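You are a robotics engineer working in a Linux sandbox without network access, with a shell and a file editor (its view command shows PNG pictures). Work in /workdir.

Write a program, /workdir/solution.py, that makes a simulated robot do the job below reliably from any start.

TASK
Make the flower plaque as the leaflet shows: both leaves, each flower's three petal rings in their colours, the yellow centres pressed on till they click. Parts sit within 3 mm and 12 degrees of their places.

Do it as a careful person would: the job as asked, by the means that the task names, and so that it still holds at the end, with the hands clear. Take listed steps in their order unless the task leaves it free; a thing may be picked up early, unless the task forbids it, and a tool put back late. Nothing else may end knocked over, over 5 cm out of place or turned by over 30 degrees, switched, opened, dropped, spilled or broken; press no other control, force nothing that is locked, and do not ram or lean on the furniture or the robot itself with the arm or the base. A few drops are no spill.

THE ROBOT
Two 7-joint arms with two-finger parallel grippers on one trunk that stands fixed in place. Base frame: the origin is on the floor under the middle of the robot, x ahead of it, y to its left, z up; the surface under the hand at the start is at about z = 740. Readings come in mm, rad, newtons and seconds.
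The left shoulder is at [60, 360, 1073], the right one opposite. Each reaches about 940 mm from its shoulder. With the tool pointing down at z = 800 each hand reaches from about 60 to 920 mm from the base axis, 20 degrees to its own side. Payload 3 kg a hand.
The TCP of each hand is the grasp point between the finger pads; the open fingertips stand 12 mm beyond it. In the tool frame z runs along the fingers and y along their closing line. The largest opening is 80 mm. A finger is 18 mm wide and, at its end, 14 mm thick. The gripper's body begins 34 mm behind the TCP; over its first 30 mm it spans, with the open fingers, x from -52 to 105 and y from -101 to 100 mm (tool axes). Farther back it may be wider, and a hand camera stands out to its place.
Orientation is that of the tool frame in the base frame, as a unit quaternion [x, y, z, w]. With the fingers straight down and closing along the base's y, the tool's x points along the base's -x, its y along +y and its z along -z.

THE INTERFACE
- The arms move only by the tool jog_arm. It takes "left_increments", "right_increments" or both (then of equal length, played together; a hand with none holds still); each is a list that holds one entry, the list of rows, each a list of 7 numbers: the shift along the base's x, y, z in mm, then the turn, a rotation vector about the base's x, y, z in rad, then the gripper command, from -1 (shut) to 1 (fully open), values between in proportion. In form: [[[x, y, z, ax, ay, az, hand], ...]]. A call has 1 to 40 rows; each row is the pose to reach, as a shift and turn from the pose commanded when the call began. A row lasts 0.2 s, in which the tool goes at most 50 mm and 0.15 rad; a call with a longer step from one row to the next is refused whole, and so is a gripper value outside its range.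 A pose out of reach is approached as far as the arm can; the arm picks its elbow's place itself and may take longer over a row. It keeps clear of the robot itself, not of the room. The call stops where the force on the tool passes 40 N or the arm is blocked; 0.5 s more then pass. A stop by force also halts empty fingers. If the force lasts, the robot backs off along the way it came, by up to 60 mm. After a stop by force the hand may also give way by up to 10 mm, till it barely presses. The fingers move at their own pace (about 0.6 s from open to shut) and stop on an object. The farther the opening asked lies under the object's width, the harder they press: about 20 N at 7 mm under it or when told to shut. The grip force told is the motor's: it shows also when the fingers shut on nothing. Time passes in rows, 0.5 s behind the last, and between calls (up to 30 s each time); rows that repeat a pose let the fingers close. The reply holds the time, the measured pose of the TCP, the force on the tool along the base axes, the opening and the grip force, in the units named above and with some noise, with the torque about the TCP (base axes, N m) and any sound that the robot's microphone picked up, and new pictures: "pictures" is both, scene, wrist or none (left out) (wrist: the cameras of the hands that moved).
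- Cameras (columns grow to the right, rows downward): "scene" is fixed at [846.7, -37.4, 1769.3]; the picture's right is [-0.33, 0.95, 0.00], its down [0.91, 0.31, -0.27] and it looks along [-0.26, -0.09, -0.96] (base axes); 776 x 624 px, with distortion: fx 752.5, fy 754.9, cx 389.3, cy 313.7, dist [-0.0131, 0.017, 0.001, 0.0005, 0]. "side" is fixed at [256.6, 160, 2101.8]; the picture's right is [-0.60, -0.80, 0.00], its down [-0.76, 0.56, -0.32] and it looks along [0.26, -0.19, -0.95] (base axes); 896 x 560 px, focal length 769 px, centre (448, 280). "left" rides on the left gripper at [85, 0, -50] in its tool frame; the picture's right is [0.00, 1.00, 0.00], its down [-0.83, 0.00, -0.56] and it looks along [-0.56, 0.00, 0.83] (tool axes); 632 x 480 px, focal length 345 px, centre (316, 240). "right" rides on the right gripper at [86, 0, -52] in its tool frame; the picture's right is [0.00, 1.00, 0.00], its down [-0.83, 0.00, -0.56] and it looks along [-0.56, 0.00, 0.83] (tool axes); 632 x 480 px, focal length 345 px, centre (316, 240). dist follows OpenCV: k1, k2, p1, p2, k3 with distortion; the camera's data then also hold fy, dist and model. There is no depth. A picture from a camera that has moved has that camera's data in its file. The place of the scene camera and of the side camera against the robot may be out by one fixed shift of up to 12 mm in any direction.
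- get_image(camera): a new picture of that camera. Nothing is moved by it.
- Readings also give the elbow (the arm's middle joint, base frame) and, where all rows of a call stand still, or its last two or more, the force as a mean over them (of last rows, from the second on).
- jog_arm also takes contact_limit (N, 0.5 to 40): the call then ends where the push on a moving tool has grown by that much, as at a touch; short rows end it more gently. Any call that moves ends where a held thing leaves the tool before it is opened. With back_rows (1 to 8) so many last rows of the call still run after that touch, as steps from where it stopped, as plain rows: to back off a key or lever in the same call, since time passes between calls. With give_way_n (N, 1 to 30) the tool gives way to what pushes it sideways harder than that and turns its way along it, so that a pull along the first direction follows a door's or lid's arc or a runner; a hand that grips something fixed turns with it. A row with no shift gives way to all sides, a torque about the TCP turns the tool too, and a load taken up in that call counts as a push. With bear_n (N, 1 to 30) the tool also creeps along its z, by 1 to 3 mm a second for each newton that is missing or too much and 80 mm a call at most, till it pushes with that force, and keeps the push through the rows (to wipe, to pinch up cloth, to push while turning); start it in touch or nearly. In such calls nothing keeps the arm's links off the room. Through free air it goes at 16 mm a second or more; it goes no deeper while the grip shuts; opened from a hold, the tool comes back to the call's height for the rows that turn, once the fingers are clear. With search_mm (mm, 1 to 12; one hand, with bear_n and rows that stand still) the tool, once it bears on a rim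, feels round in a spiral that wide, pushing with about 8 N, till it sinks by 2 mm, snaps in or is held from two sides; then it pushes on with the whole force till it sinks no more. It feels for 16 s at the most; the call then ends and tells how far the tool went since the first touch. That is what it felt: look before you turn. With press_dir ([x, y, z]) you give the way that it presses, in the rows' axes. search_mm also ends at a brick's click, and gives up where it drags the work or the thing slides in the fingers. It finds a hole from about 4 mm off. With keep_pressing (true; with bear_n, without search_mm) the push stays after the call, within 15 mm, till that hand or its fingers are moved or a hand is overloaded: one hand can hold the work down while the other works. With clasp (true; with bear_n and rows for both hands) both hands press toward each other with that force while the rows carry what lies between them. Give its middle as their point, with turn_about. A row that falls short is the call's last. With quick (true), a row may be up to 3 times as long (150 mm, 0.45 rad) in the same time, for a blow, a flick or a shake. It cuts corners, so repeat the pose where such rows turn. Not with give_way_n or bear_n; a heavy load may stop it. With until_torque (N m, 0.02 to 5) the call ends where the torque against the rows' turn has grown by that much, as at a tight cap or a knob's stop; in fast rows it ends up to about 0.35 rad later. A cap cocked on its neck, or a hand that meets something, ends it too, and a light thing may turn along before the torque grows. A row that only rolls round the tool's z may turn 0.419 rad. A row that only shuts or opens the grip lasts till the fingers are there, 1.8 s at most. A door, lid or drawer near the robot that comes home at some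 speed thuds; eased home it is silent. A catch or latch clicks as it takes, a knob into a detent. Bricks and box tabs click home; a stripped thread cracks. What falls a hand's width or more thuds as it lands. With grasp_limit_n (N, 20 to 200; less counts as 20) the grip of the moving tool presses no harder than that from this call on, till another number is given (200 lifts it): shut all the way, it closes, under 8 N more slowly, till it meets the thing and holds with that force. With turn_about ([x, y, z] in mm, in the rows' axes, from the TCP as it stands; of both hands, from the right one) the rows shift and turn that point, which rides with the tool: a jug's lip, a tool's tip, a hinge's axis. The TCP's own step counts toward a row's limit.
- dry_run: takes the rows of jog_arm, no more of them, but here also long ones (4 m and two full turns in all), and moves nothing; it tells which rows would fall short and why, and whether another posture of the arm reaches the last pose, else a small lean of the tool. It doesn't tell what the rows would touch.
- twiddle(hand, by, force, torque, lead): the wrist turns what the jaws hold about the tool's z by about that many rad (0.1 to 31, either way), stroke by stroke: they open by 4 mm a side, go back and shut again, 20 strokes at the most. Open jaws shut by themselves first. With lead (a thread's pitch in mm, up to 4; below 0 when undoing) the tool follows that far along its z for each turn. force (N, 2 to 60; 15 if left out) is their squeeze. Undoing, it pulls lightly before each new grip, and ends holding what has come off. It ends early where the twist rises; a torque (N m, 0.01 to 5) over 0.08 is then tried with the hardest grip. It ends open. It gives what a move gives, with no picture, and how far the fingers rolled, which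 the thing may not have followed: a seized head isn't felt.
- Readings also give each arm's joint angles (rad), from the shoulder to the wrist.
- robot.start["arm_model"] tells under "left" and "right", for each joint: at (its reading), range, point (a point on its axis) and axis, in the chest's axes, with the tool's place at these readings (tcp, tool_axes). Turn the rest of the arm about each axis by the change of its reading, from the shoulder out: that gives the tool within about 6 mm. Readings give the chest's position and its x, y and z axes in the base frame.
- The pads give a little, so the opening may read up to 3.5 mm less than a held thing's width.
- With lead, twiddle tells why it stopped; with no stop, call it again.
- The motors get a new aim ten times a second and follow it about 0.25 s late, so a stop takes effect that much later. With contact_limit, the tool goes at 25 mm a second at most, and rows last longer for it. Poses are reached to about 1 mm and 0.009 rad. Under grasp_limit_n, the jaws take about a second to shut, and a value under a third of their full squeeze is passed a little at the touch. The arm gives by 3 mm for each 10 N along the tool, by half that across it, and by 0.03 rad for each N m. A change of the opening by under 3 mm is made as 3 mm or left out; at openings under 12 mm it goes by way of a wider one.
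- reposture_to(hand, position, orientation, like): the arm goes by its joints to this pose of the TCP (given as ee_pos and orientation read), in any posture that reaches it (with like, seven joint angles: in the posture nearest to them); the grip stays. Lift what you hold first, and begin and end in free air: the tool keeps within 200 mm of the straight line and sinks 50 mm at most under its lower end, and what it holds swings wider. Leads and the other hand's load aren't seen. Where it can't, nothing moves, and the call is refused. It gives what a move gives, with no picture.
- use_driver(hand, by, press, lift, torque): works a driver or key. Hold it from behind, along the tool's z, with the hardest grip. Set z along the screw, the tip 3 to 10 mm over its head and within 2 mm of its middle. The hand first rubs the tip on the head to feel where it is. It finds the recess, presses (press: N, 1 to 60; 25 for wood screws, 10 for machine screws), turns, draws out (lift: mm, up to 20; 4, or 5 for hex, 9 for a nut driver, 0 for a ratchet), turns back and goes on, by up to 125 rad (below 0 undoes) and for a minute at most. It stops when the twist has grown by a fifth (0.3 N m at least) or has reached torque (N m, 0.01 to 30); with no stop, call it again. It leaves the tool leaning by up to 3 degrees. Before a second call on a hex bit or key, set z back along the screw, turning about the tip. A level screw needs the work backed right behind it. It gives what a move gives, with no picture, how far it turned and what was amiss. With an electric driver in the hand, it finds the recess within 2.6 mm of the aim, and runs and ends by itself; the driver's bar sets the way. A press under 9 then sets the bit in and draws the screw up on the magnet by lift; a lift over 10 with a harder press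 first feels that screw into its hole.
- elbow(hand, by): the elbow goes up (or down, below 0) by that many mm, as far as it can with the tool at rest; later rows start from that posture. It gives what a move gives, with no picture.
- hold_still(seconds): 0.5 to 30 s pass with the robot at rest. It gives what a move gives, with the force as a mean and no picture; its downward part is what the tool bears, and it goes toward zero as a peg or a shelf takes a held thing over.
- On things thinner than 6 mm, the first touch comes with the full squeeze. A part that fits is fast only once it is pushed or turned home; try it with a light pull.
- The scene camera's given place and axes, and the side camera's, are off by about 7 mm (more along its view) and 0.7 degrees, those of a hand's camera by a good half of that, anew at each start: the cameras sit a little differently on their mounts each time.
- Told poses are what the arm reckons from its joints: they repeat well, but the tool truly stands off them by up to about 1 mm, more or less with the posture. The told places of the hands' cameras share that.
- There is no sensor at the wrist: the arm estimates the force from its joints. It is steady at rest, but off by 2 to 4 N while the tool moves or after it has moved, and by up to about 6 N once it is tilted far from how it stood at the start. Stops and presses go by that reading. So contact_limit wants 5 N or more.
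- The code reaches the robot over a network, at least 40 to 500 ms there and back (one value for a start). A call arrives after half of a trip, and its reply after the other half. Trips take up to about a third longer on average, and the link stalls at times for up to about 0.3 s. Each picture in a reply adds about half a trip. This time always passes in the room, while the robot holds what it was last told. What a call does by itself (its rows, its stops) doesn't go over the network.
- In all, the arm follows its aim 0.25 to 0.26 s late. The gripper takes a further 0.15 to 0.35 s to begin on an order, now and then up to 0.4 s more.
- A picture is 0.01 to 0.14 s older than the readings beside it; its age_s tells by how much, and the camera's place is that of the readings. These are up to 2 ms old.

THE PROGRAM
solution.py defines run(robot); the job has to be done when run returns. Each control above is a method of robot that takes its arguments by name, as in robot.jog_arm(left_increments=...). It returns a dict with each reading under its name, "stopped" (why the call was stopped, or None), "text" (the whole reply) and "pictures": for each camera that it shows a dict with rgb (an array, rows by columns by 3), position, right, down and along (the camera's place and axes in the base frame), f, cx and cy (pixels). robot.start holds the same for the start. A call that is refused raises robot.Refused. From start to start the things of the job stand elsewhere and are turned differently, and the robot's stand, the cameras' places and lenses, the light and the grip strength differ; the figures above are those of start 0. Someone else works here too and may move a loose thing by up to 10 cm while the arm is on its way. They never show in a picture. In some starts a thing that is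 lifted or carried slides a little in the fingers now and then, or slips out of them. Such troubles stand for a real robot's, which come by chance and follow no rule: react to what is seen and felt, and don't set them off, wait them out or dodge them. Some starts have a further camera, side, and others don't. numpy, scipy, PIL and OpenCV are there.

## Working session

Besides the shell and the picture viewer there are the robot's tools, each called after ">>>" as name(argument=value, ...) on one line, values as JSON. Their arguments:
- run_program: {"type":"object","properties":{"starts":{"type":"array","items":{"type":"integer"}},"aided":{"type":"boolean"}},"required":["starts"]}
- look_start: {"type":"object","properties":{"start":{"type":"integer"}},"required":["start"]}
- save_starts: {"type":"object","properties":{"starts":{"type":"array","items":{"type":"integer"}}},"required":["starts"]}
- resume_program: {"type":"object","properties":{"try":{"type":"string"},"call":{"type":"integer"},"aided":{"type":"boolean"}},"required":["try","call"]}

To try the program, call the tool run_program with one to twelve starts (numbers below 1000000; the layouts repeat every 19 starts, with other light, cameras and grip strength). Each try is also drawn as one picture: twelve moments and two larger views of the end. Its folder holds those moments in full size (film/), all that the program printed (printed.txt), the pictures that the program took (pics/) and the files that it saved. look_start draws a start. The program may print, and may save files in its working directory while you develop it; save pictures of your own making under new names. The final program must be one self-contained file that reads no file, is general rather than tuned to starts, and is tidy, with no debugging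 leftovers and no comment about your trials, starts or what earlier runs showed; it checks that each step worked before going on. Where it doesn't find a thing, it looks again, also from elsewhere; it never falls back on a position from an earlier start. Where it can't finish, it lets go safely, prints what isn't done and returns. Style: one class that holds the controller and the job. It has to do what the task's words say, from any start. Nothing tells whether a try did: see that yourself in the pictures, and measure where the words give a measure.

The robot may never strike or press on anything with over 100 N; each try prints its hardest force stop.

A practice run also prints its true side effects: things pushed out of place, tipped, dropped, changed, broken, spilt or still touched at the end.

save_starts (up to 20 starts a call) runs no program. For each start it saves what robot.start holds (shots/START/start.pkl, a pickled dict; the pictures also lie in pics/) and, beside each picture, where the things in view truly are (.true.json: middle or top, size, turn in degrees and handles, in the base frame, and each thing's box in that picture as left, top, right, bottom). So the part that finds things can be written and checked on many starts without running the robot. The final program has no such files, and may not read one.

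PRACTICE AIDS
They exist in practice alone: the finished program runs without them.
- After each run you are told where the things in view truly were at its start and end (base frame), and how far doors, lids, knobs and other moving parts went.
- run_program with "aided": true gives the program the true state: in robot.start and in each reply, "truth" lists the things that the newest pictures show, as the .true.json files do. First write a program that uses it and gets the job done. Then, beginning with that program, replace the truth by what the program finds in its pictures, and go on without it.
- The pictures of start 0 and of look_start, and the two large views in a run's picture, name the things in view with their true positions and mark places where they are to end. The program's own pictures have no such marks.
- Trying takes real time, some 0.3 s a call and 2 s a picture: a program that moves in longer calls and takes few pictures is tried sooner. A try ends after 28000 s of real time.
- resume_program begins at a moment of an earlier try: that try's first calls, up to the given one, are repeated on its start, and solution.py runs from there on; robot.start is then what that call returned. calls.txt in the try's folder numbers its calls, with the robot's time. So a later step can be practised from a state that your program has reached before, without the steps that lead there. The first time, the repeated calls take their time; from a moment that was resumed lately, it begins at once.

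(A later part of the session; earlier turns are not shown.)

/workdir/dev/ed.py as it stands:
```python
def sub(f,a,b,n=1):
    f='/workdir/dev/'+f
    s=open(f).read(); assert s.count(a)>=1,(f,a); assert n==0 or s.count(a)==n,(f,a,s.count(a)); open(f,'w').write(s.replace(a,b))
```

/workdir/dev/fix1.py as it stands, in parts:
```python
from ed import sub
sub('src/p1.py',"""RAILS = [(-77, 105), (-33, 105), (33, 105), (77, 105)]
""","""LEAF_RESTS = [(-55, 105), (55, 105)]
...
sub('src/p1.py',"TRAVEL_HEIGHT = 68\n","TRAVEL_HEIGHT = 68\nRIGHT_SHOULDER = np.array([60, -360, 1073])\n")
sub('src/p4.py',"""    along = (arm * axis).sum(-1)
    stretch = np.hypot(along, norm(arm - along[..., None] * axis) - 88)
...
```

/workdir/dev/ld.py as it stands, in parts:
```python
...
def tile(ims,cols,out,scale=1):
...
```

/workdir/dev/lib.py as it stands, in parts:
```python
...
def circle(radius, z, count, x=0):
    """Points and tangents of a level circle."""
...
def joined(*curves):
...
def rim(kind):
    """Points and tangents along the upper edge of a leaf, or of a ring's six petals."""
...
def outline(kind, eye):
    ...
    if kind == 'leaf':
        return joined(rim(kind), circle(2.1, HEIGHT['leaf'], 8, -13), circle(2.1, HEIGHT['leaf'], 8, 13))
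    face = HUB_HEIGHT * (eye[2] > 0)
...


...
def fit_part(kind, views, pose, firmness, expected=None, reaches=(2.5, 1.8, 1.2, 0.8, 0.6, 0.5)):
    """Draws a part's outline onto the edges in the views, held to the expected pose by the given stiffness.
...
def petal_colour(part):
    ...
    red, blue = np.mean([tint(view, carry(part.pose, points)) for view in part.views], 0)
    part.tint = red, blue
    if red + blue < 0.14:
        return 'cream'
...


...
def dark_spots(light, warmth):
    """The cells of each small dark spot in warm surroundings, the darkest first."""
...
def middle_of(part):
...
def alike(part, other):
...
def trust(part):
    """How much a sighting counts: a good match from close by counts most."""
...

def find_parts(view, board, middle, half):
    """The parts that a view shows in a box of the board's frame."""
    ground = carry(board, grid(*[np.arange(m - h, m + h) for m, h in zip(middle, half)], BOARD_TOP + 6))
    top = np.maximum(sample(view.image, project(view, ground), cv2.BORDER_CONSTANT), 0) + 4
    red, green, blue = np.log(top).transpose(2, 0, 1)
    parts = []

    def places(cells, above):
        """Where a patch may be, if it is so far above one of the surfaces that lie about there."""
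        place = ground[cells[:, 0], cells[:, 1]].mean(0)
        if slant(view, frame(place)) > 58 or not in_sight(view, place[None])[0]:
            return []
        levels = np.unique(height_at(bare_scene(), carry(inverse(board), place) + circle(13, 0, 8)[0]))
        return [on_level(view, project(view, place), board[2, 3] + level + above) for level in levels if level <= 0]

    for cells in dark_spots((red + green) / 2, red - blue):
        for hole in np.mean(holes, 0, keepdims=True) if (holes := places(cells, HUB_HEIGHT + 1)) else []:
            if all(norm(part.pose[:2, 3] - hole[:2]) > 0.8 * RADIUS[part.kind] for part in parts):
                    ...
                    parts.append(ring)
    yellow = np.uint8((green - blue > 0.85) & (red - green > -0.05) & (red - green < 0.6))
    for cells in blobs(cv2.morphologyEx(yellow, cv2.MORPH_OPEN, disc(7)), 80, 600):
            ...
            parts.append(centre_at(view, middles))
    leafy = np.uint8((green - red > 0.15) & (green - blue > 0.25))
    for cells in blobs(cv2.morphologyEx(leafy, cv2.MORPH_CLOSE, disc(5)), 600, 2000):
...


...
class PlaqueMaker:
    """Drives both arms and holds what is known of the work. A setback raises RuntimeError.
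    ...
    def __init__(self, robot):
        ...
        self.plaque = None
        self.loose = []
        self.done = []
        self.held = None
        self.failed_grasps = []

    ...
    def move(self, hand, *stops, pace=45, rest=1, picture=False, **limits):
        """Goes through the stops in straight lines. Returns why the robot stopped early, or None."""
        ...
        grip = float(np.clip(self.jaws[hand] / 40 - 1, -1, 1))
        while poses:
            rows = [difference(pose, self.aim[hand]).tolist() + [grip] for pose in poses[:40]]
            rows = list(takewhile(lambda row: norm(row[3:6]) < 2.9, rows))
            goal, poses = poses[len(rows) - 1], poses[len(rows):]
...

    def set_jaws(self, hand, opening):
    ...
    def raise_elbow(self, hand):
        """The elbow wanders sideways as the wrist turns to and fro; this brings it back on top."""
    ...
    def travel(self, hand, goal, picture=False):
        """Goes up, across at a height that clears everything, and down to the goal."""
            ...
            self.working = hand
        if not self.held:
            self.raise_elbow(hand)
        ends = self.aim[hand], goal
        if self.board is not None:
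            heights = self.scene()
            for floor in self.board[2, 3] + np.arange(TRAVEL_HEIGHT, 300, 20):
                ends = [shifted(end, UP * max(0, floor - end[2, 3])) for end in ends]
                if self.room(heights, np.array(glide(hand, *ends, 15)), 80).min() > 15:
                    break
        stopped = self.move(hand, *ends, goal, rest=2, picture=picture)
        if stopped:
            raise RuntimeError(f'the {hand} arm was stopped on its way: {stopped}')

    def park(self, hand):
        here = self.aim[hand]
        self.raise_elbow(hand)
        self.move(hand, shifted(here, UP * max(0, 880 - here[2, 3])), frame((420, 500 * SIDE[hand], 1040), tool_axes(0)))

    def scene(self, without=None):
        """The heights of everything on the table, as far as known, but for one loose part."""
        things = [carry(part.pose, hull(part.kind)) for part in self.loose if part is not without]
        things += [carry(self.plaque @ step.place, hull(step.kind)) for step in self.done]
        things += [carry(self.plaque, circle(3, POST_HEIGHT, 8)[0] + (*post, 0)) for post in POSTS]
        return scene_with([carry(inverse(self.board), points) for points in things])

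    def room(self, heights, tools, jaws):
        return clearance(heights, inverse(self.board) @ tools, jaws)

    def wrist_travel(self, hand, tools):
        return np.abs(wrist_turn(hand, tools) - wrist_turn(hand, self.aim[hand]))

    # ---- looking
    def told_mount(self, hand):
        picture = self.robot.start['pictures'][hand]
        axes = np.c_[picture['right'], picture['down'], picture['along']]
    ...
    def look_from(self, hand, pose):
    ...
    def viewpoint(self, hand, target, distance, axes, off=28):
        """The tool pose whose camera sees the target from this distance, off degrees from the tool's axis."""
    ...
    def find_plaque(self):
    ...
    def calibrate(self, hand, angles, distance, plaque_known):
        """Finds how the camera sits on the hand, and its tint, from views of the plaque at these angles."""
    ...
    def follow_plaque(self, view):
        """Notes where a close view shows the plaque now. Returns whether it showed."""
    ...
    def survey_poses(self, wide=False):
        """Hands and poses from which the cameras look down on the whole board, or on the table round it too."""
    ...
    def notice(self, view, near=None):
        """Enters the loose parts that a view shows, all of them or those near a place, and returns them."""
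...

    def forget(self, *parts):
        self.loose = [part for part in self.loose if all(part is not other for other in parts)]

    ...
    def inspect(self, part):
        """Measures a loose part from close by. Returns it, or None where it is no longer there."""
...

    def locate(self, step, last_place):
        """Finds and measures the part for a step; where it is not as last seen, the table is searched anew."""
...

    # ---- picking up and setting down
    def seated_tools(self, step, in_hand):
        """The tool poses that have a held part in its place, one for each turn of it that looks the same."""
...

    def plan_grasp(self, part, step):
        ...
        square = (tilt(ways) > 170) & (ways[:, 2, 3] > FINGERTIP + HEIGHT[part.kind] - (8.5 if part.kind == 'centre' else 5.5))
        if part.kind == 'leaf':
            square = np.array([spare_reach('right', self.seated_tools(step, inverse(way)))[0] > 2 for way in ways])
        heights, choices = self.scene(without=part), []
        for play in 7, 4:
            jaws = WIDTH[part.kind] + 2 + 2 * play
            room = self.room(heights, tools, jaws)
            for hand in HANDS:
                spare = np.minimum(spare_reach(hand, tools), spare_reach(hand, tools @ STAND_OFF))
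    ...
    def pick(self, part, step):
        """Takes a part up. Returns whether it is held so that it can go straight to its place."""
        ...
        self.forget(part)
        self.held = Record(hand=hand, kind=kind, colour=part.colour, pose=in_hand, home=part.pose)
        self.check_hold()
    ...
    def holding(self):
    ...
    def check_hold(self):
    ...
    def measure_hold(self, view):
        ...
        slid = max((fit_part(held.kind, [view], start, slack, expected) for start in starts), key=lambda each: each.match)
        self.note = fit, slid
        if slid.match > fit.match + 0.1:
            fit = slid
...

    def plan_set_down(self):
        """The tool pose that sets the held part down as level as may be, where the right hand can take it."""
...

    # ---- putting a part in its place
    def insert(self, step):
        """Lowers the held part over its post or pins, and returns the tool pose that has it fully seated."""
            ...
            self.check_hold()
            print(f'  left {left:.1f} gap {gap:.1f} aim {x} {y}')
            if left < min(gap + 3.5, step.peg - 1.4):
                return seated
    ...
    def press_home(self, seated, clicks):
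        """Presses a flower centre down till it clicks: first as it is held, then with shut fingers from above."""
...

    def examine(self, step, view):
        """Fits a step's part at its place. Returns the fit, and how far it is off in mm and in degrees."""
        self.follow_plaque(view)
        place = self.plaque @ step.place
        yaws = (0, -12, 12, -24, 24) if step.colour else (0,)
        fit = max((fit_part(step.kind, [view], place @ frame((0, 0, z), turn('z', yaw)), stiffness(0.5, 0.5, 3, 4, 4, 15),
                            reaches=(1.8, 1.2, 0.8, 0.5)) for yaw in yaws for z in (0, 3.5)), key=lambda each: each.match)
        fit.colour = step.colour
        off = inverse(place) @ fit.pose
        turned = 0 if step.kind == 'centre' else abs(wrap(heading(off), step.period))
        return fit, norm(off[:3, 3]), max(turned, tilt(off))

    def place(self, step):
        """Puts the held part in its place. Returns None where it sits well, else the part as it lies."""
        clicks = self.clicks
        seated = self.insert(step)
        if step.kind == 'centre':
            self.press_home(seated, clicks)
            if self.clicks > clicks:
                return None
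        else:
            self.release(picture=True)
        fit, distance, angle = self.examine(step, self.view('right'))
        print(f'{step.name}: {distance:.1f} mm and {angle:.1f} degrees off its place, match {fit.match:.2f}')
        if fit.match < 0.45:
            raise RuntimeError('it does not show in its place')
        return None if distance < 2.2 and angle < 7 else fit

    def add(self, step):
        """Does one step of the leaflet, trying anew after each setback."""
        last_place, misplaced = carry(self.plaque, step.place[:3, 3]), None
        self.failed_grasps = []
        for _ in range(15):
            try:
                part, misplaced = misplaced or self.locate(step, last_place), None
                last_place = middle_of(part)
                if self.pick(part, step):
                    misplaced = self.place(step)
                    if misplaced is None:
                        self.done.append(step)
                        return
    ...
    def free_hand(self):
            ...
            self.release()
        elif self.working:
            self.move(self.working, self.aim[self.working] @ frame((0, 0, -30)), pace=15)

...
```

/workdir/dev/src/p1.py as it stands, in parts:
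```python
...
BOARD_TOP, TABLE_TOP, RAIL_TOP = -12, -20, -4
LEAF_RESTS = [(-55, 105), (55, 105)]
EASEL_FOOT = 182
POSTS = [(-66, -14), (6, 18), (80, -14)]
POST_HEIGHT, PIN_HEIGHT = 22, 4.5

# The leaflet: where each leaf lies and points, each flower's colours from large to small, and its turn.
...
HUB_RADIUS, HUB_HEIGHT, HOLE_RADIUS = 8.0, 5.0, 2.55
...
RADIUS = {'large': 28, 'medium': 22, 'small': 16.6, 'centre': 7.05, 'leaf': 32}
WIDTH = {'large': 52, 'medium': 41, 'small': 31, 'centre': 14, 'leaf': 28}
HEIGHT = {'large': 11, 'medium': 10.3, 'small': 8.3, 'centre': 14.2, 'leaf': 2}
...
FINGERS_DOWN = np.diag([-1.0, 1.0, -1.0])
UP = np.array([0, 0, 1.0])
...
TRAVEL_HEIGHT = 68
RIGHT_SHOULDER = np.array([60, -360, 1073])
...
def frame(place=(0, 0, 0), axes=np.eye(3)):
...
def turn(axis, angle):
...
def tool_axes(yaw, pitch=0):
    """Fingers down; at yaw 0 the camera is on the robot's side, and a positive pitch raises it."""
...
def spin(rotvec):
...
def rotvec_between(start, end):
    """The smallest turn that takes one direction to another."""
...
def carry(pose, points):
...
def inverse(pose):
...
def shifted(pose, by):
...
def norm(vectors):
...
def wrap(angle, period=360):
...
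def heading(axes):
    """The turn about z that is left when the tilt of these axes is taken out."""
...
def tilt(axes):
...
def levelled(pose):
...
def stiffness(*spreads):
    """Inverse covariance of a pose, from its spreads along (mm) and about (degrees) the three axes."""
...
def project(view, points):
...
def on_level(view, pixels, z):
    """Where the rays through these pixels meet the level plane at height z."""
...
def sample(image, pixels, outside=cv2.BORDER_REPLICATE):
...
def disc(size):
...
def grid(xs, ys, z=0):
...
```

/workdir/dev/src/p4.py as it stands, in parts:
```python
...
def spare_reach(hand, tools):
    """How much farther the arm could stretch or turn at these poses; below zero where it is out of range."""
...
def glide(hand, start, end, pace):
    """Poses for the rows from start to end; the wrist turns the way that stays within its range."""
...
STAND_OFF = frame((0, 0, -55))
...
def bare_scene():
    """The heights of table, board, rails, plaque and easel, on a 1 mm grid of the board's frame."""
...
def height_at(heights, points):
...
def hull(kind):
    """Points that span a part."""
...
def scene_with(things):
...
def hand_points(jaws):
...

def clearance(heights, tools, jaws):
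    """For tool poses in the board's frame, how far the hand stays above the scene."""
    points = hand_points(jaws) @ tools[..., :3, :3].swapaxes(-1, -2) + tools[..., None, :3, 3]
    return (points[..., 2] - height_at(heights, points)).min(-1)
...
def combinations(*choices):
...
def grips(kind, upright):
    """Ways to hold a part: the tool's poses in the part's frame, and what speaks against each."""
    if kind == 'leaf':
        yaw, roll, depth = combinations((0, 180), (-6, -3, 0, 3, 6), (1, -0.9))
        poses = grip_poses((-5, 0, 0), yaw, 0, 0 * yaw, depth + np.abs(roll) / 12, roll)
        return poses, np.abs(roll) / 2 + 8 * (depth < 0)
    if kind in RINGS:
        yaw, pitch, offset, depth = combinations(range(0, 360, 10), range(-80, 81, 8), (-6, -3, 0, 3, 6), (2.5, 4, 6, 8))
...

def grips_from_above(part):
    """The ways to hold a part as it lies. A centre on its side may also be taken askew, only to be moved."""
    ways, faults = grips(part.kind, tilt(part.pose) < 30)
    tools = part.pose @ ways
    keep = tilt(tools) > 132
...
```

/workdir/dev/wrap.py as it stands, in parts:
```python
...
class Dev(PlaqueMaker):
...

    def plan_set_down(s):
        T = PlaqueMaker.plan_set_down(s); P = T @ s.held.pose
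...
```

```bash
cd /workdir/dev; cat > fix2.py <<'E'
from ed import sub
# ---- p3: leave out what is already in place
sub('src/p3.py','''def find_parts(view, board, middle, half):
    """The parts that a view shows in a box of the board's frame."""
    ground = carry(board, grid(*[np.arange(m - h, m + h) for m, h in zip(middle, half)], BOARD_TOP + 6))
    top = np.maximum(sample(view.image, project(view, ground), cv2.BORDER_CONSTANT), 0) + 4
    red, green, blue = np.log(top).transpose(2, 0, 1)
''','''def find_parts(view, board, box, heights, known):
    """The parts that a view shows on these heights, in a box of the board's frame and outside the known point sets."""
    ground = carry(board, grid(*[np.arange(middle - half, middle + half) for middle, half in zip(*box)], BOARD_TOP + 6))
    top = np.maximum(sample(view.image, project(view, ground), cv2.BORDER_CONSTANT), 0) + 4
    red, green, blue = np.log(top).transpose(2, 0, 1)
    unknown = np.ones(view.image.shape[:2], np.uint8)
    for points in known:
        cv2.fillConvexPoly(unknown, cv2.convexHull(np.int32(np.clip(project(view, points), -3000, 3000))), 0)
    unknown = cv2.erode(sample(unknown, project(view, ground)), disc(5)) > 0
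''')
sub('src/p3.py','''        levels = np.unique(height_at(bare_scene(), carry(inverse(board), place) + circle(13, 0, 8)[0]))
        return [on_level(view, project(view, place), board[2, 3] + level + above) for level in levels if level <= 0]

    for cells in dark_spots((red + green) / 2, red - blue):
''','''        levels = np.unique(np.round(height_at(heights, carry(inverse(board), place) + circle(13, 0, 8)[0]) / 4) * 4)
        return [on_level(view, project(view, place), board[2, 3] + level + above) for level in levels if level <= 20]

    for cells in dark_spots((red + green) / 2, (red - blue) * unknown):
''')
sub('src/p3.py',"np.uint8((green - blue > 0.85) &","np.uint8(unknown & (green - blue > 0.85) &")
sub('src/p3.py',"np.uint8((green - red > 0.15) &","np.uint8(unknown & (green - red > 0.15) &")
sub('src/p3.py',"    part.tint = red, blue\n","")
# ---- p4: leaf grips
sub('src/p4.py','''    """Ways to hold a part: the tool's poses in the part's frame, and what speaks against each."""
    if kind == 'leaf':
        yaw, roll, depth = combinations((0, 180), (-6, -3, 0, 3, 6), (1, -0.9))
        poses = grip_poses((-5, 0, 0), yaw, 0, 0 * yaw, depth + np.abs(roll) / 12, roll)
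        return poses, np.abs(roll) / 2 + 8 * (depth < 0)
''','''    """Ways to hold a ring or a centre: the tool's poses in the part's frame, and what speaks against each."""
''')
sub('src/p4.py','''def grips_from_above(part):
    """The ways to hold a part as it lies. A centre on its side may also be taken askew, only to be moved."""
''','''def leaf_grips(pose):
    """Ways to hold a leaf across its width, square to it or more upright, with the fingertips below it or not."""
    side, pitch_share, roll_share, along, depth = combinations((1, -1), (0, 1), (0, 0.5, 1), (0, -6, 5, -12, 9), (1, -0.9))
    pitch = side * pitch_share * np.degrees(np.arctan2(pose[2, 0], pose[2, 2]))
    roll = -side * roll_share * np.clip(np.degrees(np.arcsin(pose[2, 1])), -20, 20)
    sunk = depth + np.abs(roll) / 4.1 + np.abs(pitch) / 10
    poses = grip_poses(np.outer(along - 5, (1, 0, 0)), 90 - 90 * side, pitch, 0 * side, sunk, roll)
    return poses, np.abs(roll) / 2 + np.abs(pitch) / 5 + np.abs(along) / 3 + 8 * (depth < 0)


def grips_from_above(part):
    """The ways to hold a part as it lies. A centre on its side may also be taken askew, only to be moved."""
''')
sub('src/p4.py',"    ways, faults = grips(part.kind, tilt(part.pose) < 30)\n","    ways, faults = leaf_grips(part.pose) if part.kind == 'leaf' else grips(part.kind, tilt(part.pose) < 30)\n")
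# ---- p5
sub('src/p5.py','''        while poses:
            rows =''','''        while poses:
            poses = glide(hand, self.aim[hand], poses[0], 48) + poses[1:]
            rows =''')
sub('src/p5.py','''        if not self.held:
            self.raise_elbow(hand)
        ends = self.aim[hand], goal
        if self.board is not None:
            heights = self.scene()
            for floor in self.board[2, 3] + np.arange(TRAVEL_HEIGHT, 300, 20):
                ends = [shifted(end, UP * max(0, floor - end[2, 3])) for end in ends]
                if self.room(heights, np.array(glide(hand, *ends, 15)), 80).min() > 15:
                    break
        stopped = self.move(hand, *ends, goal, rest=2, picture=picture)
        if stopped:
            raise RuntimeError(f'the {hand} arm was stopped on its way: {stopped}')
''','''        if not self.held:
            self.raise_elbow(hand)
        first, last = self.aim[hand], goal
        if self.board is not None:
            heights = cv2.dilate(np.maximum(self.scene(), HEIGHT['centre'] + BOARD_TOP), disc(15))
            for floor in self.board[2, 3] + np.arange(30 if self.held else TRAVEL_HEIGHT, 300, 4):
                first, last = (shifted(end, UP * max(0, floor - end[2, 3])) for end in (first, last))
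                if self.headroom(heights, np.array([first] + glide(hand, first, last, 8))) > (7 if self.held else 15):
                    break
        stops = (first, first, last, last) if self.held else (first, last)
        stopped = self.move(hand, *stops, goal, pace=22 if self.held else 45, rest=2, picture=picture)
        if stopped:
            raise RuntimeError(f'the {hand} arm was stopped on its way: {stopped}')

    def headroom(self, heights, tools):
        """How far the hand, and what it holds, stay above the scene at all these poses."""
        if not self.held:
            return self.room(heights, tools, 80).min()
        points = np.r_[hand_points(WIDTH[self.held.kind]), carry(self.held.pose, hull(self.held.kind))]
        return clearance(heights, inverse(self.board) @ tools, points).min()
''')
sub('src/p4.py','''def clearance(heights, tools, jaws):
    """For tool poses in the board's frame, how far the hand stays above the scene."""
    points = hand_points(jaws) @ tools''','''def clearance(heights, tools, points):
    """For tool poses in the board's frame, how far these points of the tool stay above the scene."""
    points = points @ tools''')
sub('src/p5.py','''        things = [carry(part.pose, hull(part.kind)) for part in self.loose if part is not without]
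        things += [carry(self.plaque @ step.place, hull(step.kind)) for step in self.done]
        things += [carry(self.plaque, circle(3, POST_HEIGHT, 8)[0] + (*post, 0)) for post in POSTS]
        return scene_with([carry(inverse(self.board), points) for points in things])

    def room(self, heights, tools, jaws):
        return clearance(heights, inverse(self.board) @ tools, jaws)
''','''        things = [carry(part.pose, hull(part.kind)) for part in self.loose if part is not without]
        things += [carry(self.plaque, circle(3, POST_HEIGHT, 8)[0] + (*post, 0)) for post in POSTS]
        things += [carry(self.plaque @ step.place, circle(1.5, PIN_HEIGHT, 8, x)[0])
                   for step in self.steps if step.kind == 'leaf' for x in (-PIN_OFFSET, PIN_OFFSET)]
        return self.built_scene(things)

    def built_scene(self, things=()):
        """The heights of the bare scene with the parts that are in place, and with further point sets."""
        things = [*things, *[carry(self.plaque @ step.place, hull(step.kind)) for step in self.done]]
        return scene_with([carry(inverse(self.board), points) for points in things])

    def room(self, heights, tools, jaws):
        return clearance(heights, inverse(self.board) @ tools, hand_points(jaws))
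''')
sub('src/p1.py',"POST_HEIGHT, PIN_HEIGHT = 22, 4.5\n","POST_HEIGHT, PIN_HEIGHT, PIN_OFFSET = 22, 4.5, 13\n")
sub('src/p3.py',"joined(rim(kind), circle(2.1, HEIGHT['leaf'], 8, -13), circle(2.1, HEIGHT['leaf'], 8, 13))","joined(rim(kind), *[circle(2.1, HEIGHT['leaf'], 8, x) for x in (-PIN_OFFSET, PIN_OFFSET)])")
sub('src/p5.py',"        self.loose = []\n        self.done = []\n","        self.steps = leaflet_steps()\n        self.done = []\n        self.doubts = []\n        self.loose = []\n        self.last_place = None\n")
sub('src/p5.py','''        parts = []
        for part in find_parts(view, self.board, *box):
            (u, v, _), place = (carry(inverse(origin), part.pose[:3, 3]) for origin in (self.board, self.plaque))
            if v > EASEL_FOOT and abs(u) < 300 or any(
                    norm(place[:2] - step.place[:2, 3]) < 10 or part.colour and alike(part, step) for step in self.done):
                continue
''','''        known = [carry(self.plaque @ step.place, circle(HUB_RADIUS, HUB_HEIGHT, 8)[0] if step.colour else hull(step.kind))
                 for step in self.done]
        parts = []
        for part in find_parts(view, self.board, box, self.built_scene(), known):
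            u, v, _ = carry(inverse(self.board), part.pose[:3, 3])
            if v > EASEL_FOOT and abs(u) < 300 or not self.wanted(part):
                continue
''')
sub('src/p5.py','''    def forget(self, *parts):
''','''    def wanted(self, part):
        """How many parts like this one are still to be put in place."""
        return sum(alike(part, step) for step in self.steps[len(self.done):])

    def forget(self, *parts):
''')
s=open('/workdir/dev/src/p5.py').read()
a=s.index("    def locate("); b=s.index("    # ---- picking up")
s=s[:a]+'''    def locate(self, step):
        """Finds and measures the part for a step. Where one of its sort is missing, the table is searched anew."""
        if norm((self.last_place - carry(self.plaque, step.place[:3, 3]))[:2]) < 25:
            part = self.examine(step, self.look_at_plaque(step.place[:3, 3]))
            if part.match > 0.6:
                self.forget(*[other for other in self.loose if norm((middle_of(other) - middle_of(part))[:2]) < 25])
                self.loose.append(part)
                return part
        searches = self.survey_poses()
        searches.sort(key=lambda each: norm((each[1] @ self.mount[each[0]])[:2, 3] - self.last_place[:2]))
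        searches += self.survey_poses(wide=True)
        for _ in range(60):
            known = [part for part in self.loose if alike(part, step)]
            if searches and len(known) < self.wanted(step):
                hand, pose = searches.pop(0)
                self.jaws[hand] = 80
                self.notice(self.look_from(hand, pose))
            elif known:
                part = self.inspect(max(known, key=lambda each: trust(each) if each.colour else
                                        -norm(middle_of(each) - self.last_place)))
                if part:
                    return part
        raise LookupError('it is nowhere to be seen')

    def look_at_plaque(self, point):
        self.jaws['right'] = 80
        return self.look_from('right', self.viewpoint('right', carry(self.plaque, point), 150, tool_axes(0, 15), 22))

'''+s[b:]
a=s.index("    def examine("); b=s.index("        if self.working:\n            self.park(self.working)")
s=s[:a]+'''    def examine(self, step, view):
        """Fits a step's part at its place."""
        self.follow_plaque(view)
        place = self.plaque @ step.place
        yaws = (0, -12, 12, -24, 24) if step.colour else (0,)
        fit = max((fit_part(step.kind, [view], place @ frame((0, 0, z), turn('z', yaw)), stiffness(0.5, 0.5, 3, 4, 4, 15),
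                            reaches=(1.8, 1.2, 0.8, 0.5)) for yaw in yaws for z in (0, 3.5)), key=lambda each: each.match)
        fit.colour = step.colour
        return fit

    def sits_well(self, step, part, distance=2.2, angle=7, match=0.45):
        """Whether a part, as it was fitted, lies in a step's place."""
        off = inverse(self.plaque @ step.place) @ part.pose
        turned = 0 if step.kind == 'centre' else abs(wrap(heading(off), step.period))
        return part.match > match and norm(off[:3, 3]) < distance and max(turned, tilt(off)) < angle

    def place(self, step):
        """Puts the held part in its place. Returns whether it sits well."""
        clicks = self.clicks
        seated = self.insert(step)
        if step.kind == 'centre':
            self.press_home(seated, clicks)
            if self.clicks > clicks:
                return True
        else:
            self.release(picture=True)
        well = self.sits_well(step, self.examine(step, self.view('right')))
        if well and step.kind == 'centre':
            self.doubts.append(f'{step.name} did not click')
        return well

    def add(self, step):
        """Does one step of the leaflet, trying anew after each setback."""
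        self.last_place, self.failed_grasps = RIGHT_SHOULDER, []
        for _ in range(20):
            try:
                part = self.locate(step)
                self.last_place = middle_of(part)
                if step.kind != 'centre' and self.sits_well(step, part):
                    self.forget(part)
                    break
                if not self.pick(part, step):
                    self.set_down()
                elif self.place(step):
                    self.loose.pop()
                    break
            except RuntimeError as setback:
                print(f'{step.name}: {setback}')
                self.free_hand()
        else:
            raise RuntimeError('it failed time after time')
        self.done.append(step)

    def free_hand(self):
        """After a setback: sets down what is still held, and lifts the hand clear."""
        try:
            if self.holding():
                self.set_down()
        except RuntimeError as setback:
            print(f'while setting it down: {setback}')
        if self.held:
            self.release()
        elif self.working:
            self.move(self.working, self.aim[self.working] @ frame((0, 0, -30)), pace=15)

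    def review(self):
        """Looks the finished plaque over, and says what is amiss."""
        views = [self.look_at_plaque((*post, 10)) for post in POSTS]
        for step in self.steps:
            view = min(views, key=lambda each: norm(each.camera[:3, 3] - carry(self.plaque, step.place[:3, 3])))
            if not self.sits_well(step, self.examine(step, view), 3, 12, 0.3):
                self.doubts.append(f'{step.name} is not as the leaflet shows')
        print('Not done: ' + '; '.join(self.doubts) if self.doubts else 'The plaque is made.')

    def make(self):
        try:
            self.find_plaque()
            self.calibrate('right', [(-20, 0), (-20, -25), (-80, -12), (70, -12), (160, 18), (160, -5)], 230, False)
            self.calibrate('left', [(0, -12), (0, -28), (50, -20), (-50, -20)], 280, True)
            for hand, pose in self.survey_poses():
                self.notice(self.look_from(hand, pose))
            for step in self.steps:
                self.add(step)
            self.review()
        except (RuntimeError, LookupError, self.robot.Refused) as reason:
            print(f'Stopped: {reason}. Not done:', ', '.join(step.name for step in self.steps[len(self.done):]))
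            self.free_hand()
'''+s[b:]
a=s.index("    def plan_set_down("); b=s.index("    # ---- putting a part")
s=s[:a]+'''    def free_spots(self, heights):
        """Where the held part may be set down: spots, what speaks against each, and the turns that it may have there."""
        held = self.held
        if held.kind == 'leaf':
            rests = np.array([(*rest, RAIL_TOP) for rest in LEAF_RESTS
                              if height_at(heights, grid(range(-36, 37, 2), range(-36, 37, 2)) + (*rest, 0)).max() <= RAIL_TOP])
            if len(rests):
                return carry(self.board, rests), np.zeros(len(rests)), (0, 180)
        spots = grid(np.arange(-290, 291, 10), np.arange(-110, 131, 10), BOARD_TOP).reshape(-1, 3)
        free = height_at(cv2.distanceTransform(np.uint8(heights == BOARD_TOP), cv2.DIST_L2, 5), spots) - RADIUS[held.kind]
        spots = carry(self.board, spots)
        spare = spare_reach('right', np.array([frame(spot, tool_axes(0)) for spot in spots]))
        costs = norm(spots - self.aim[held.hand][:3, 3]) / 100 + np.maximum(0, 25 - free) / 3 + np.maximum(0, 60 - spare) / 15
        costs += np.maximum(0, 70 - free) / 15 * (held.kind == 'centre' and tilt(held.pose) < 150)
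        order = [k for k in np.argsort(costs) if free[k] > 4 and spare[k] > 15][:60]
        return spots[order], costs[order], range(0, 360, 20)

    def plan_set_down(self):
        """The tool pose that sets the held part down as level as may be, where the right hand can take it."""
        held, heights = self.held, self.scene()
        spots, costs, yaws = self.free_spots(heights)
        upright = rotvec_between(held.pose[:3, 2], -UP)
        choices = []
        for share, yaw in product(np.linspace(1, 0, 19), yaws if len(spots) else ()):
            axes = tool_axes(0) @ spin(share * upright)
            axes = turn('z', heading(self.board) + yaw - heading(axes @ held.pose[:3, :3])) @ axes
            part = axes @ held.pose[:3]
            lowest = carry(frame(part[:, 3], part[:, :3]), hull(held.kind))[:, 2].min()
            tools = np.tile(frame(axes=axes), (len(spots), 1, 1))
            tools[:, :3, 3] = spots - part[:, 3] * (1, 1, 0) + UP * (0.7 - lowest)
            lift = np.maximum(0, 1.2 - self.room(heights, tools, WIDTH[held.kind] + 12))
            tools[:, 2, 3] += lift
            slope = tilt(part)
            unsettled = slope / 4 if slope < 34 or held.kind != 'centre' else 15 + abs(slope - 90) / 4
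            total = costs + lift + unsettled + (180 - tilt(axes)) / 12 + self.wrist_travel(held.hand, tools) / 200
            total += 3 * (held.kind == 'leaf' and yaw != 180)
            total[(spare_reach(held.hand, tools) < 5) | (tilt(axes) < 132)] = np.inf
            choices.append((total.min(), tools[total.argmin()]))
        cost, tool = min(choices, key=lambda choice: choice[0], default=(np.inf, None))
        if np.isinf(cost):
            raise RuntimeError('there is no free spot to set it down')
        return tool

    def set_down(self):
        hand, tool = self.held.hand, self.plan_set_down()
        self.travel(hand, shifted(tool, 25 * UP))
        self.check_hold()
        self.move(hand, tool, pace=3, contact_limit=6)
        self.release()

    def release(self, picture=False):
        """Opens the fingers a little and draws the hand away. The part is noted as lying below them."""
        held, hand = self.held, self.held.hand
        pose = levelled(self.tool(hand) @ held.pose)
        pose[2, 3] = self.board[2, 3] + height_at(self.built_scene(), carry(inverse(self.board), pose[:3, 3]))
        self.loose.append(Record(kind=held.kind, colour=held.colour, pose=pose, match=2, views=[]))
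        self.last_place = pose[:3, 3]
        self.set_jaws(hand, self.reply[f'{hand}_opening'] + 9)
        self.held = None
        self.move(hand, shifted(self.aim[hand], 12 * UP), pace=6, rest=0)
        self.move(hand, shifted(self.aim[hand], 40 * UP), rest=2, picture=picture)

'''+s[b:]
open('/workdir/dev/src/p5.py','w').write(s)
sub('src/p5.py',"colour=part.colour, pose=in_hand, home=part.pose)","colour=part.colour, pose=in_hand)")
sub('src/p5.py','''        if part.kind == 'leaf':
            square = np.array([spare_reach('right', self.seated_tools(step, inverse(way)))[0] > 2 for way in ways])
        heights, choices = self.scene(without=part), []
''','''        heights, choices = self.scene(without=part), []
        if part.kind == 'leaf':
            seated = np.array([self.seated_tools(step, inverse(way))[0] for way in ways])
            square = (tilt(ways) > 174) & (spare_reach('right', seated) > 2) & (self.room(heights, seated, 37) > -1.7)
''')
sub('src/p5.py',"        self.note = fit, slid\n","        self.note = fit, slid  # DEV\n")
sub('src/p5.py',"aim {x} {y}')\n","aim {x} {y}')  # DEV\n")
E
python3 fix2.py; cat > mk.sh <<'E'
#!/bin/sh
cd /workdir/dev; cat src/p1.py src/p2.py src/p3.py src/p4.py src/p5.py > full.py; grep -v '# DEV' full.py > lib.py
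[ -n "$1" ] && cat full.py wrap.py $@ > ../solution.py
true
E
python3 - <<'E'
import sys; sys.path.insert(0,'/workdir/dev')
from ed import sub
sub('wrap.py',"    def plan_set_down(s):","""    def sits_well(s, step, part, *a):
        w = PlaqueMaker.sits_well(s, step, part, *a); off = inverse(s.plaque @ step.place) @ part.pose
        if norm(off[:3, 3]) < 8 or a: print(f'  {step.name} off its place {off[:3, 3]} {wrap(heading(off), step.period):.1f} tilt {tilt(off):.1f} m {part.match:.2f}', '' if w else '! BAD')
        return w

    def plan_set_down(s):""")
E
./mk.sh; python3 -m pyflakes lib.py 2>/dev/null || python3 -c "import lib"
```

```text
(no output)
```

```bash
cd /workdir/dev; cat > e4.py <<'E'


def setup(j):
    j.find_plaque()
    j.calibrate('right', [(-20, 0), (-20, -25), (-80, -12), (70, -12), (160, 18), (160, -5)], 230, False)
    j.last_place = RIGHT_SHOULDER
    for hand, pose in j.survey_poses():
        if hand == 'right': j.notice(j.look_from(hand, pose))
    j.notice(j.look_at_plaque((0, 105, 0)))


def custom(j):
    setup(j); step = j.steps[0]; h = 'right'
    part = j.locate(step); j.pick(part, step)
    spot = j.plaque @ frame((45, 10, 0), turn('z', 130))
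    j.travel(h, shifted(spot @ inverse(j.held.pose), 25 * UP))
    for n, variant in enumerate(list(range(6)) * 4):
        if j.held:
            tool = spot @ inverse(j.held.pose); tool = frame(tool[:3, 3], tool_axes(heading(tool[:3, :3] @ FINGERS_DOWN)))
            j.move(h, shifted(tool, 2.2 * UP), pace=5, contact_limit=6)
            pose = levelled(j.tool(h) @ j.held.pose); pose[2, 3] = j.board[2, 3]
            j.set_jaws(h, 40); j.held = None
        j.jaws[h] = (44, 38)[n // 6 % 2]
        way = grip_poses(np.array([-5, 0, 0]), np.array([180.]), 0, np.zeros(1), np.array([-0.9]))[0]
        if spare_reach(h, pose @ way) < 20: way = way @ frame(axes=turn('z', 180))
        j.move(h, shifted(j.aim[h], 20 * UP), pose @ way @ STAND_OFF, rest=2, picture=True)
        now = fit_part('leaf', [j.view(h)], pose, stiffness(5, 5, 0.05, 0.1, 0.1, 10))
        if now.match < 0.5: print('lost', now.match); return
        pose = now.pose; tool = pose @ way
        j.move(h, tool @ frame((0, 0, -8)), pace=15, rest=0)
        j.move(h, shifted(tool, -3 * UP), pace=3, contact_limit=6)
        z0, f0 = j.tool(h)[2, 3], j.reply['right_ft_force'][2]
        if variant in (2, 3, 5):
            a = j.aim[h].copy(); a[2, 3] = z0
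            up = {2: 0.3, 3: 0.8, 5: 0.3}[variant]
            j.aim[h] = a if j.reply['stopped'] else j.aim[h]
            j.move(h, shifted(a, UP * up), pace=3, rest=2)
        z1, f1 = j.tool(h)[2, 3], j.reply['right_ft_force'][2]
        if variant in (1, 5): j.set_jaws(h, 31)
        if variant == 4:
            j.jaws[h] = 24; j.move(h, rest=6, grasp_limit_n=20); j.move(h, rest=1, grasp_limit_n=200)
        else:
            j.set_jaws(h, 24)
        st, o1, f2, g = j.reply['stopped'], j.reply['right_opening'], j.reply['right_ft_force'], j.reply['right_gripper_force']
        in_hand = inverse(j.tool(h)) @ pose; in_hand[1, 3] = 0
        j.move(h, shifted(j.aim[h], 25 * UP), pace=10, rest=1)
        ok = j.reply['right_opening'] > 25.5
        print('TRIAL', variant, 'ok' if ok else 'FAIL', 'STOP' if st else '', z0, f0, z1, f1, o1, f2, g, j.reply['right_opening'])
        if ok: j.held = Record(hand=h, kind='leaf', colour=None, pose=in_hand)
E
./mk.sh e4.py
```

```text
(no output)
```

>>> run_program(starts=[0,14,16])

```text
start 0: the program ran to its end; ended at 478 s after 216 calls; force stops 3, the hardest at 40 N; side effects: leaf is still touched; picture: runs/012_start0/film.png
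truly, at the start (base frame, mm): die-cut leaf middle [768.0, -75.0, 757.0], turned -87.0 degrees; die-cut leaf middle [768.0, -185.0, 757.0], turned -94.0 degrees; large pink petal ring middle [676.0, -397.0, 754.0], turned -3.0 degrees; large cream petal ring middle [763.0, 155.0, 754.0], turned -6.0 degrees; large purple petal ring middle [726.0, 41.0, 754.0], turned 172.0 degrees; medium cream petal ring middle [529.0, -85.0, 750.0], turned 110.0 degrees; medium purple petal ring middle [642.0, -322.0, 753.0], turned 55.0 degrees; medium pink petal ring middle [785.0, -396.0, 753.0], turned -58.0 degrees; small purple petal ring middle [814.0, -270.0, 752.0], turned 113.0 degrees; small pink petal ring middle [526.0, 42.0, 746.0], turned 160.0 degrees; small cream petal ring middle [608.0, -402.0, 752.0], turned -4.0 degrees; flower centre middle [577.0, -273.0, 755.0], turned -2.0 degrees; flower centre middle [547.0, 166.0, 755.0], turned -32.0 degrees; flower centre middle [619.0, 75.0, 755.0], turned -161.0 degrees; tag-shaped plaque middle [663.0, -130.0, 765.0], turned -90.0 degrees; flower project board middle [675.0, -130.0, 748.0], turned -90.0 degrees
truly, at the end (base frame, mm): die-cut leaf middle [768.0, -75.0, 757.0], turned -87.0 degrees; die-cut leaf middle [673.0, -175.0, 786.0], turned 40.0 degrees; large pink petal ring middle [676.0, -397.0, 754.0], turned -3.0 degrees; large cream petal ring middle [763.0, 155.0, 754.0], turned -6.0 degrees; large purple petal ring middle [726.0, 41.0, 754.0], turned 172.0 degrees; medium cream petal ring middle [529.0, -85.0, 750.0], turned 110.0 degrees; medium purple petal ring middle [642.0, -322.0, 753.0], turned 55.0 degrees; medium pink petal ring middle [785.0, -396.0, 753.0], turned -58.0 degrees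; small purple petal ring middle [814.0, -270.0, 752.0], turned 113.0 degrees; small pink petal ring middle [525.0, 42.0, 746.0], turned 159.0 degrees; small cream petal ring middle [608.0, -402.0, 752.0], turned -4.0 degrees; flower centre middle [577.0, -273.0, 755.0], turned -2.0 degrees; flower centre middle [547.0, 166.0, 755.0], turned -32.0 degrees; flower centre middle [619.0, 75.0, 755.0], turned -161.0 degrees; tag-shaped plaque middle [665.0, -130.0, 765.0], turned -90.0 degrees; flower project board middle [675.0, -130.0, 748.0], turned -90.0 degrees
steps done 0 real 645 cpu 13

start 14: the program ran to its end; ended at 391 s after 220 calls; force stops 0; side effects: leaf is still touched; picture: runs/012_start14/film.png
truly, at the start (base frame, mm): die-cut leaf middle [718.0, -75.0, 757.0], turned -87.0 degrees; die-cut leaf middle [718.0, -185.0, 757.0], turned -94.0 degrees; large pink petal ring middle [742.0, -383.0, 754.0], turned -165.0 degrees; large cream petal ring middle [555.0, 145.0, 754.0], turned 35.0 degrees; large purple petal ring middle [733.0, 37.0, 754.0], turned -24.0 degrees; medium cream petal ring middle [769.0, 142.0, 751.0], turned -54.0 degrees; medium purple petal ring middle [563.0, -392.0, 753.0], turned -24.0 degrees; medium pink petal ring middle [484.0, -460.0, 747.0], turned 157.0 degrees; small purple petal ring middle [716.0, -296.0, 752.0], turned -99.0 degrees; small pink petal ring middle [646.0, 83.0, 752.0], turned -144.0 degrees; small cream petal ring middle [678.0, -462.0, 745.0], turned -124.0 degrees; flower centre middle [514.0, -260.0, 755.0], turned -114.0 degrees; flower centre middle [517.0, -105.0, 755.0], turned 22.0 degrees; flower centre middle [507.0, 20.0, 755.0], turned -37.0 degrees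; tag-shaped plaque middle [613.0, -130.0, 765.0], turned -90.0 degrees; flower project board middle [625.0, -130.0, 748.0], turned -90.0 degrees
truly, at the end (base frame, mm): die-cut leaf middle [718.0, -75.0, 757.0], turned -87.0 degrees; die-cut leaf middle [623.0, -175.0, 786.0], turned 40.0 degrees; large pink petal ring middle [742.0, -383.0, 754.0], turned -165.0 degrees; large cream petal ring middle [555.0, 145.0, 754.0], turned 35.0 degrees; large purple petal ring middle [733.0, 37.0, 754.0], turned -24.0 degrees; medium cream petal ring middle [769.0, 142.0, 751.0], turned -54.0 degrees; medium purple petal ring middle [563.0, -392.0, 753.0], turned -24.0 degrees; medium pink petal ring middle [484.0, -460.0, 747.0], turned 157.0 degrees; small purple petal ring middle [716.0, -296.0, 752.0], turned -99.0 degrees; small pink petal ring middle [646.0, 83.0, 752.0], turned -144.0 degrees; small cream petal ring middle [678.0, -462.0, 745.0], turned -124.0 degrees; flower centre middle [514.0, -260.0, 755.0], turned -114.0 degrees; flower centre middle [517.0, -105.0, 755.0], turned 22.0 degrees; flower centre middle [507.0, 20.0, 755.0], turned -37.0 degrees; tag-shaped plaque middle [615.0, -130.0, 765.0], turned -90.0 degrees; flower project board middle [625.0, -130.0, 748.0], turned -90.0 degrees
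steps done 0 real 524 cpu 13

start 16: the program ran to its end; ended at 370 s after 213 calls; force stops 4, the hardest at 40 N; side effects: leaf is still touched; picture: runs/012_start16/film.png
truly, at the start (base frame, mm): die-cut leaf middle [818.0, -175.0, 757.0], turned -87.0 degrees; die-cut leaf middle [818.0, -285.0, 757.0], turned -94.0 degrees; large pink petal ring middle [674.0, -558.0, 750.0], turned 161.0 degrees; large cream petal ring middle [660.0, 51.0, 754.0], turned 43.0 degrees; large purple petal ring middle [821.0, -66.0, 754.0], turned 109.0 degrees; medium cream petal ring middle [869.0, 37.0, 751.0], turned 60.0 degrees; medium purple petal ring middle [784.0, -556.0, 750.0], turned 2.0 degrees; medium pink petal ring middle [857.0, -494.0, 753.0], turned 167.0 degrees; small purple petal ring middle [846.0, -372.0, 752.0], turned 105.0 degrees; small pink petal ring middle [750.0, -54.0, 752.0], turned -10.0 degrees; small cream petal ring middle [603.0, -541.0, 752.0], turned -90.0 degrees; flower centre middle [623.0, -87.0, 755.0], turned 67.0 degrees; flower centre middle [587.0, -225.0, 755.0], turned -180.0 degrees; flower centre middle [598.0, -494.0, 755.0], turned -56.0 degrees; tag-shaped plaque middle [713.0, -230.0, 765.0], turned -90.0 degrees; flower project board middle [725.0, -230.0, 748.0], turned -90.0 degrees
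truly, at the end (base frame, mm): die-cut leaf middle [818.0, -175.0, 757.0], turned -87.0 degrees; die-cut leaf middle [724.0, -275.0, 785.0], turned 40.0 degrees; large pink petal ring middle [674.0, -558.0, 750.0], turned 161.0 degrees; large cream petal ring middle [660.0, 51.0, 754.0], turned 43.0 degrees; large purple petal ring middle [821.0, -66.0, 754.0], turned 109.0 degrees; medium cream petal ring middle [869.0, 37.0, 751.0], turned 60.0 degrees; medium purple petal ring middle [784.0, -556.0, 750.0], turned 2.0 degrees; medium pink petal ring middle [857.0, -494.0, 753.0], turned 167.0 degrees; small purple petal ring middle [846.0, -372.0, 752.0], turned 105.0 degrees; small pink petal ring middle [750.0, -54.0, 752.0], turned -10.0 degrees; small cream petal ring middle [603.0, -541.0, 752.0], turned -90.0 degrees; flower centre middle [623.0, -87.0, 755.0], turned 67.0 degrees; flower centre middle [587.0, -225.0, 755.0], turned -180.0 degrees; flower centre middle [598.0, -494.0, 755.0], turned -56.0 degrees; tag-shaped plaque middle [714.0, -228.0, 765.0], turned -91.0 degrees; flower project board middle [725.0, -230.0, 748.0], turned -90.0 degrees
steps done 0 real 508 cpu 12
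```

```bash
cd /workdir/runs; for d in 012*; do echo $d; grep TRIAL $d/log.txt | cut -d' ' -f5- | sort -s -k1,1n | awk '{print}' | cut -c1-90; done
```

```text
012_start0
0 ok  772.1 4.9 772.1 4.9 27.2 [1.4, 0.9, 3.8] 9.1 27.2
0 FAIL STOP 772.1 3.3 772.1 3.3 27.6 [-0.4, 0.7, 1.5] 6.3 23.6
0 ok  772.0 5.0 772.0 5.0 27.2 [-0.9, -0.9, 5.2] 9.2 27.2
0 ok  772.0 0.8 772.0 0.8 27.2 [-0.5, 0.6, 0.5] 10.3 27.2
1 ok  772.2 3.9 772.2 3.9 27.2 [-0.9, 0.5, 0.3] 9.5 27.2
1 ok  772.1 4.7 772.1 4.7 27.2 [1.7, 0.5, 4.2] 9.6 27.2
1 ok  772.1 4.2 772.1 4.2 27.2 [-1.3, -0.2, 5.4] 9.2 27.2
1 ok  772.2 0.2 772.2 0.2 27.2 [0.1, 0.7, 0.0] 9.8 27.2
2 ok  771.9 4.3 771.9 3.2 27.2 [-0.1, -1.3, 2.6] 10.1 27.2
2 ok  772.2 -0.1 772.2 0.1 27.2 [0.1, -0.6, -0.1] 9.5 27.2
2 ok  772.0 0.5 772.0 0.2 27.2 [0.2, 0.6, 0.5] 9.4 27.2
2 ok  772.1 1.0 772.2 0.9 27.2 [0.3, -0.6, 0.9] 9.0 27.2
3 ok  772.0 3.5 772.1 -0.3 27.2 [0.4, -0.4, -0.4] 9.7 27.2
3 ok  772.0 4.3 772.0 0.0 27.2 [0.4, 0.0, 0.0] 9.9 27.2
3 ok  772.1 3.7 772.1 -0.5 27.2 [-0.1, -0.1, -0.9] 9.9 27.2
3 ok  772.0 4.5 772.0 0.1 27.2 [0.5, -0.8, 0.0] 9.5 27.2
4 ok  772.1 4.1 772.1 4.1 27.2 [-1.5, 1.0, 5.1] 9.1 27.2
4 ok  771.9 4.6 771.9 4.6 27.2 [-0.7, -0.4, -0.3] 9.6 27.2
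4 ok  772.1 5.0 772.1 5.0 27.2 [-1.5, -0.7, 5.4] 10.0 27.2
4 ok  772.1 0.7 772.1 0.7 27.2 [0.2, -0.1, 0.4] 10.2 27.2
5 ok  772.0 1.0 772.0 0.8 27.2 [-0.1, 0.0, 0.5] 9.7 27.2
5 ok  772.0 3.4 772.1 0.4 27.2 [-0.4, 0.0, 0.0] 9.3 27.2
5 ok  771.9 0.5 772.2 0.3 27.2 [-0.3, 0.6, -0.4] 9.6 27.2
5 ok  771.8 5.0 771.8 2.8 27.2 [0.4, -0.4, 0.3] 10.1 27.2
012_start14
0 ok  771.4 3.9 771.4 3.9 27.1 [0.0, -1.0, 2.6] 16.1 27.1
0 ok  771.5 3.7 771.5 3.7 27.1 [0.1, -3.1, 3.9] 16.0 27.1
0 ok  771.3 4.4 771.3 4.4 27.1 [0.6, -2.6, 4.7] 16.5 27.1
0 ok  771.5 3.2 771.5 3.2 27.1 [-0.1, -3.8, 3.9] 16.2 27.1
1 ok  771.5 1.8 771.5 1.8 27.1 [-1.3, -1.7, 1.2] 15.9 27.1
1 ok  771.5 2.8 771.5 2.8 27.1 [0.9, -3.9, 2.1] 16.6 27.1
1 ok  771.6 3.0 771.6 3.0 27.1 [0.1, -2.7, 2.7] 15.5 27.1
1 ok  771.3 1.2 771.3 1.2 27.1 [0.2, -2.6, 1.1] 16.0 27.1
2 ok  771.5 0.4 771.6 0.3 27.1 [-1.4, 0.1, 0.5] 16.4 27.1
2 ok  771.5 4.1 771.6 1.5 27.1 [0.6, -2.4, 0.7] 15.8 27.1
2 ok  771.5 2.7 771.5 -0.2 27.1 [-0.8, -0.7, -0.5] 16.0 27.1
2 ok  771.4 5.0 771.4 2.4 27.1 [-0.4, -4.0, 1.9] 16.3 27.1
3 ok  771.7 2.8 772.8 3.2 27.1 [0.2, -2.4, 3.1] 16.1 27.1
3 ok  771.3 3.1 771.3 0.9 27.1 [1.4, -3.2, 0.9] 15.7 27.1
3 ok  771.5 4.6 771.5 1.5 27.1 [1.4, -2.8, 1.5] 15.8 27.1
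3 ok  771.6 0.5 772.5 0.0 27.1 [-0.4, -1.8, 0.0] 15.8 27.1
4 ok  771.6 3.9 771.6 3.9 27.1 [0.6, 0.1, 3.9] 15.9 27.1
4 ok  771.6 4.4 771.6 4.4 27.1 [-0.4, -2.6, 4.4] 17.6 27.1
4 ok  771.4 4.3 771.4 4.3 27.1 [-1.4, -2.8, 4.6] 16.1 27.1
4 ok  771.7 2.5 771.7 2.5 27.1 [-0.4, -3.3, 2.4] 14.8 27.1
5 ok  771.4 2.9 771.6 0.6 27.1 [0.1, -1.6, 1.0] 15.8 27.1
5 ok  771.6 4.4 771.6 1.8 27.1 [0.1, -2.6, 1.3] 15.8 27.1
5 ok  771.6 2.7 771.6 0.9 27.1 [0.4, -2.1, -0.2] 15.4 27.1
5 ok  771.5 1.6 771.5 1.5 27.1 [1.8, -1.8, 0.4] 15.8 27.1
012_start16
0 ok  772.2 3.5 772.2 3.5 27.0 [1.3, -2.2, 4.4] 16.5 27.0
0 ok  772.3 1.1 772.3 1.1 27.0 [1.4, 1.5, 0.9] 16.1 27.0
0 ok  772.1 2.1 772.1 2.1 27.0 [3.3, 0.5, 1.7] 16.6 27.0
0 FAIL STOP 772.2 3.5 772.2 3.5 33.1 [1.9, 1.5, 0.0] 0.0 24.1
1 ok  772.1 0.4 772.1 0.4 27.0 [1.3, 0.6, 0.0] 16.4 27.0
1 ok  772.3 1.8 772.3 1.8 27.0 [1.3, 0.9, -1.8] 16.5 27.0
1 ok  772.0 -1.1 772.0 -1.1 27.0 [1.4, 1.6, -1.2] 16.1 27.0
1 ok  772.1 -0.4 772.1 -0.4 27.0 [2.3, 0.0, -1.2] 16.1 27.0
2 ok  772.1 -0.6 772.1 -0.6 27.0 [1.5, 1.7, -1.0] 16.7 27.0
2 ok  772.2 1.5 772.2 1.5 27.0 [3.6, 0.9, 1.0] 16.8 27.0
2 ok  772.3 0.8 772.3 0.7 27.0 [2.7, 1.0, 0.5] 16.3 27.0
2 ok  772.2 2.9 772.2 1.3 27.0 [2.6, 0.4, -2.2] 15.3 27.0
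3 ok  772.1 -2.0 773.2 -2.4 27.0 [2.1, 0.2, -2.3] 16.5 27.0
3 FAIL STOP 772.1 2.2 772.2 -2.1 27.0 [2.9, 0.0, -2.7] 12.9 24.4
3 ok  772.1 -0.5 772.1 -0.6 27.0 [1.8, -0.6, -0.7] 16.6 27.0
3 ok  772.2 -0.4 773.2 -1.8 27.0 [1.5, 0.0, -1.7] 16.2 27.0
4 ok  772.3 -0.7 772.3 -0.7 27.0 [0.9, -0.6, -1.1] 14.6 27.0
4 ok  772.3 -0.3 772.3 -0.3 27.0 [1.7, 0.7, -1.8] 14.8 27.0
4 ok  772.5 -0.5 772.5 -0.5 27.0 [1.0, 0.1, -0.8] 15.6 27.0
4 ok  772.3 3.3 772.3 3.3 27.0 [2.6, 0.4, -0.6] 15.9 27.0
5 ok  772.0 -0.8 772.0 -0.8 27.0 [-0.2, -0.2, -1.3] 16.2 27.0
5 ok  772.2 -1.0 772.2 -0.9 27.0 [1.7, 2.4, -0.7] 17.1 27.0
5 ok  772.3 -1.5 772.3 -1.7 27.0 [3.1, 1.2, -1.9] 16.2 27.0
5 ok  772.1 0.3 772.1 0.1 27.0 [2.7, -0.3, 0.3] 16.5 27.0
```

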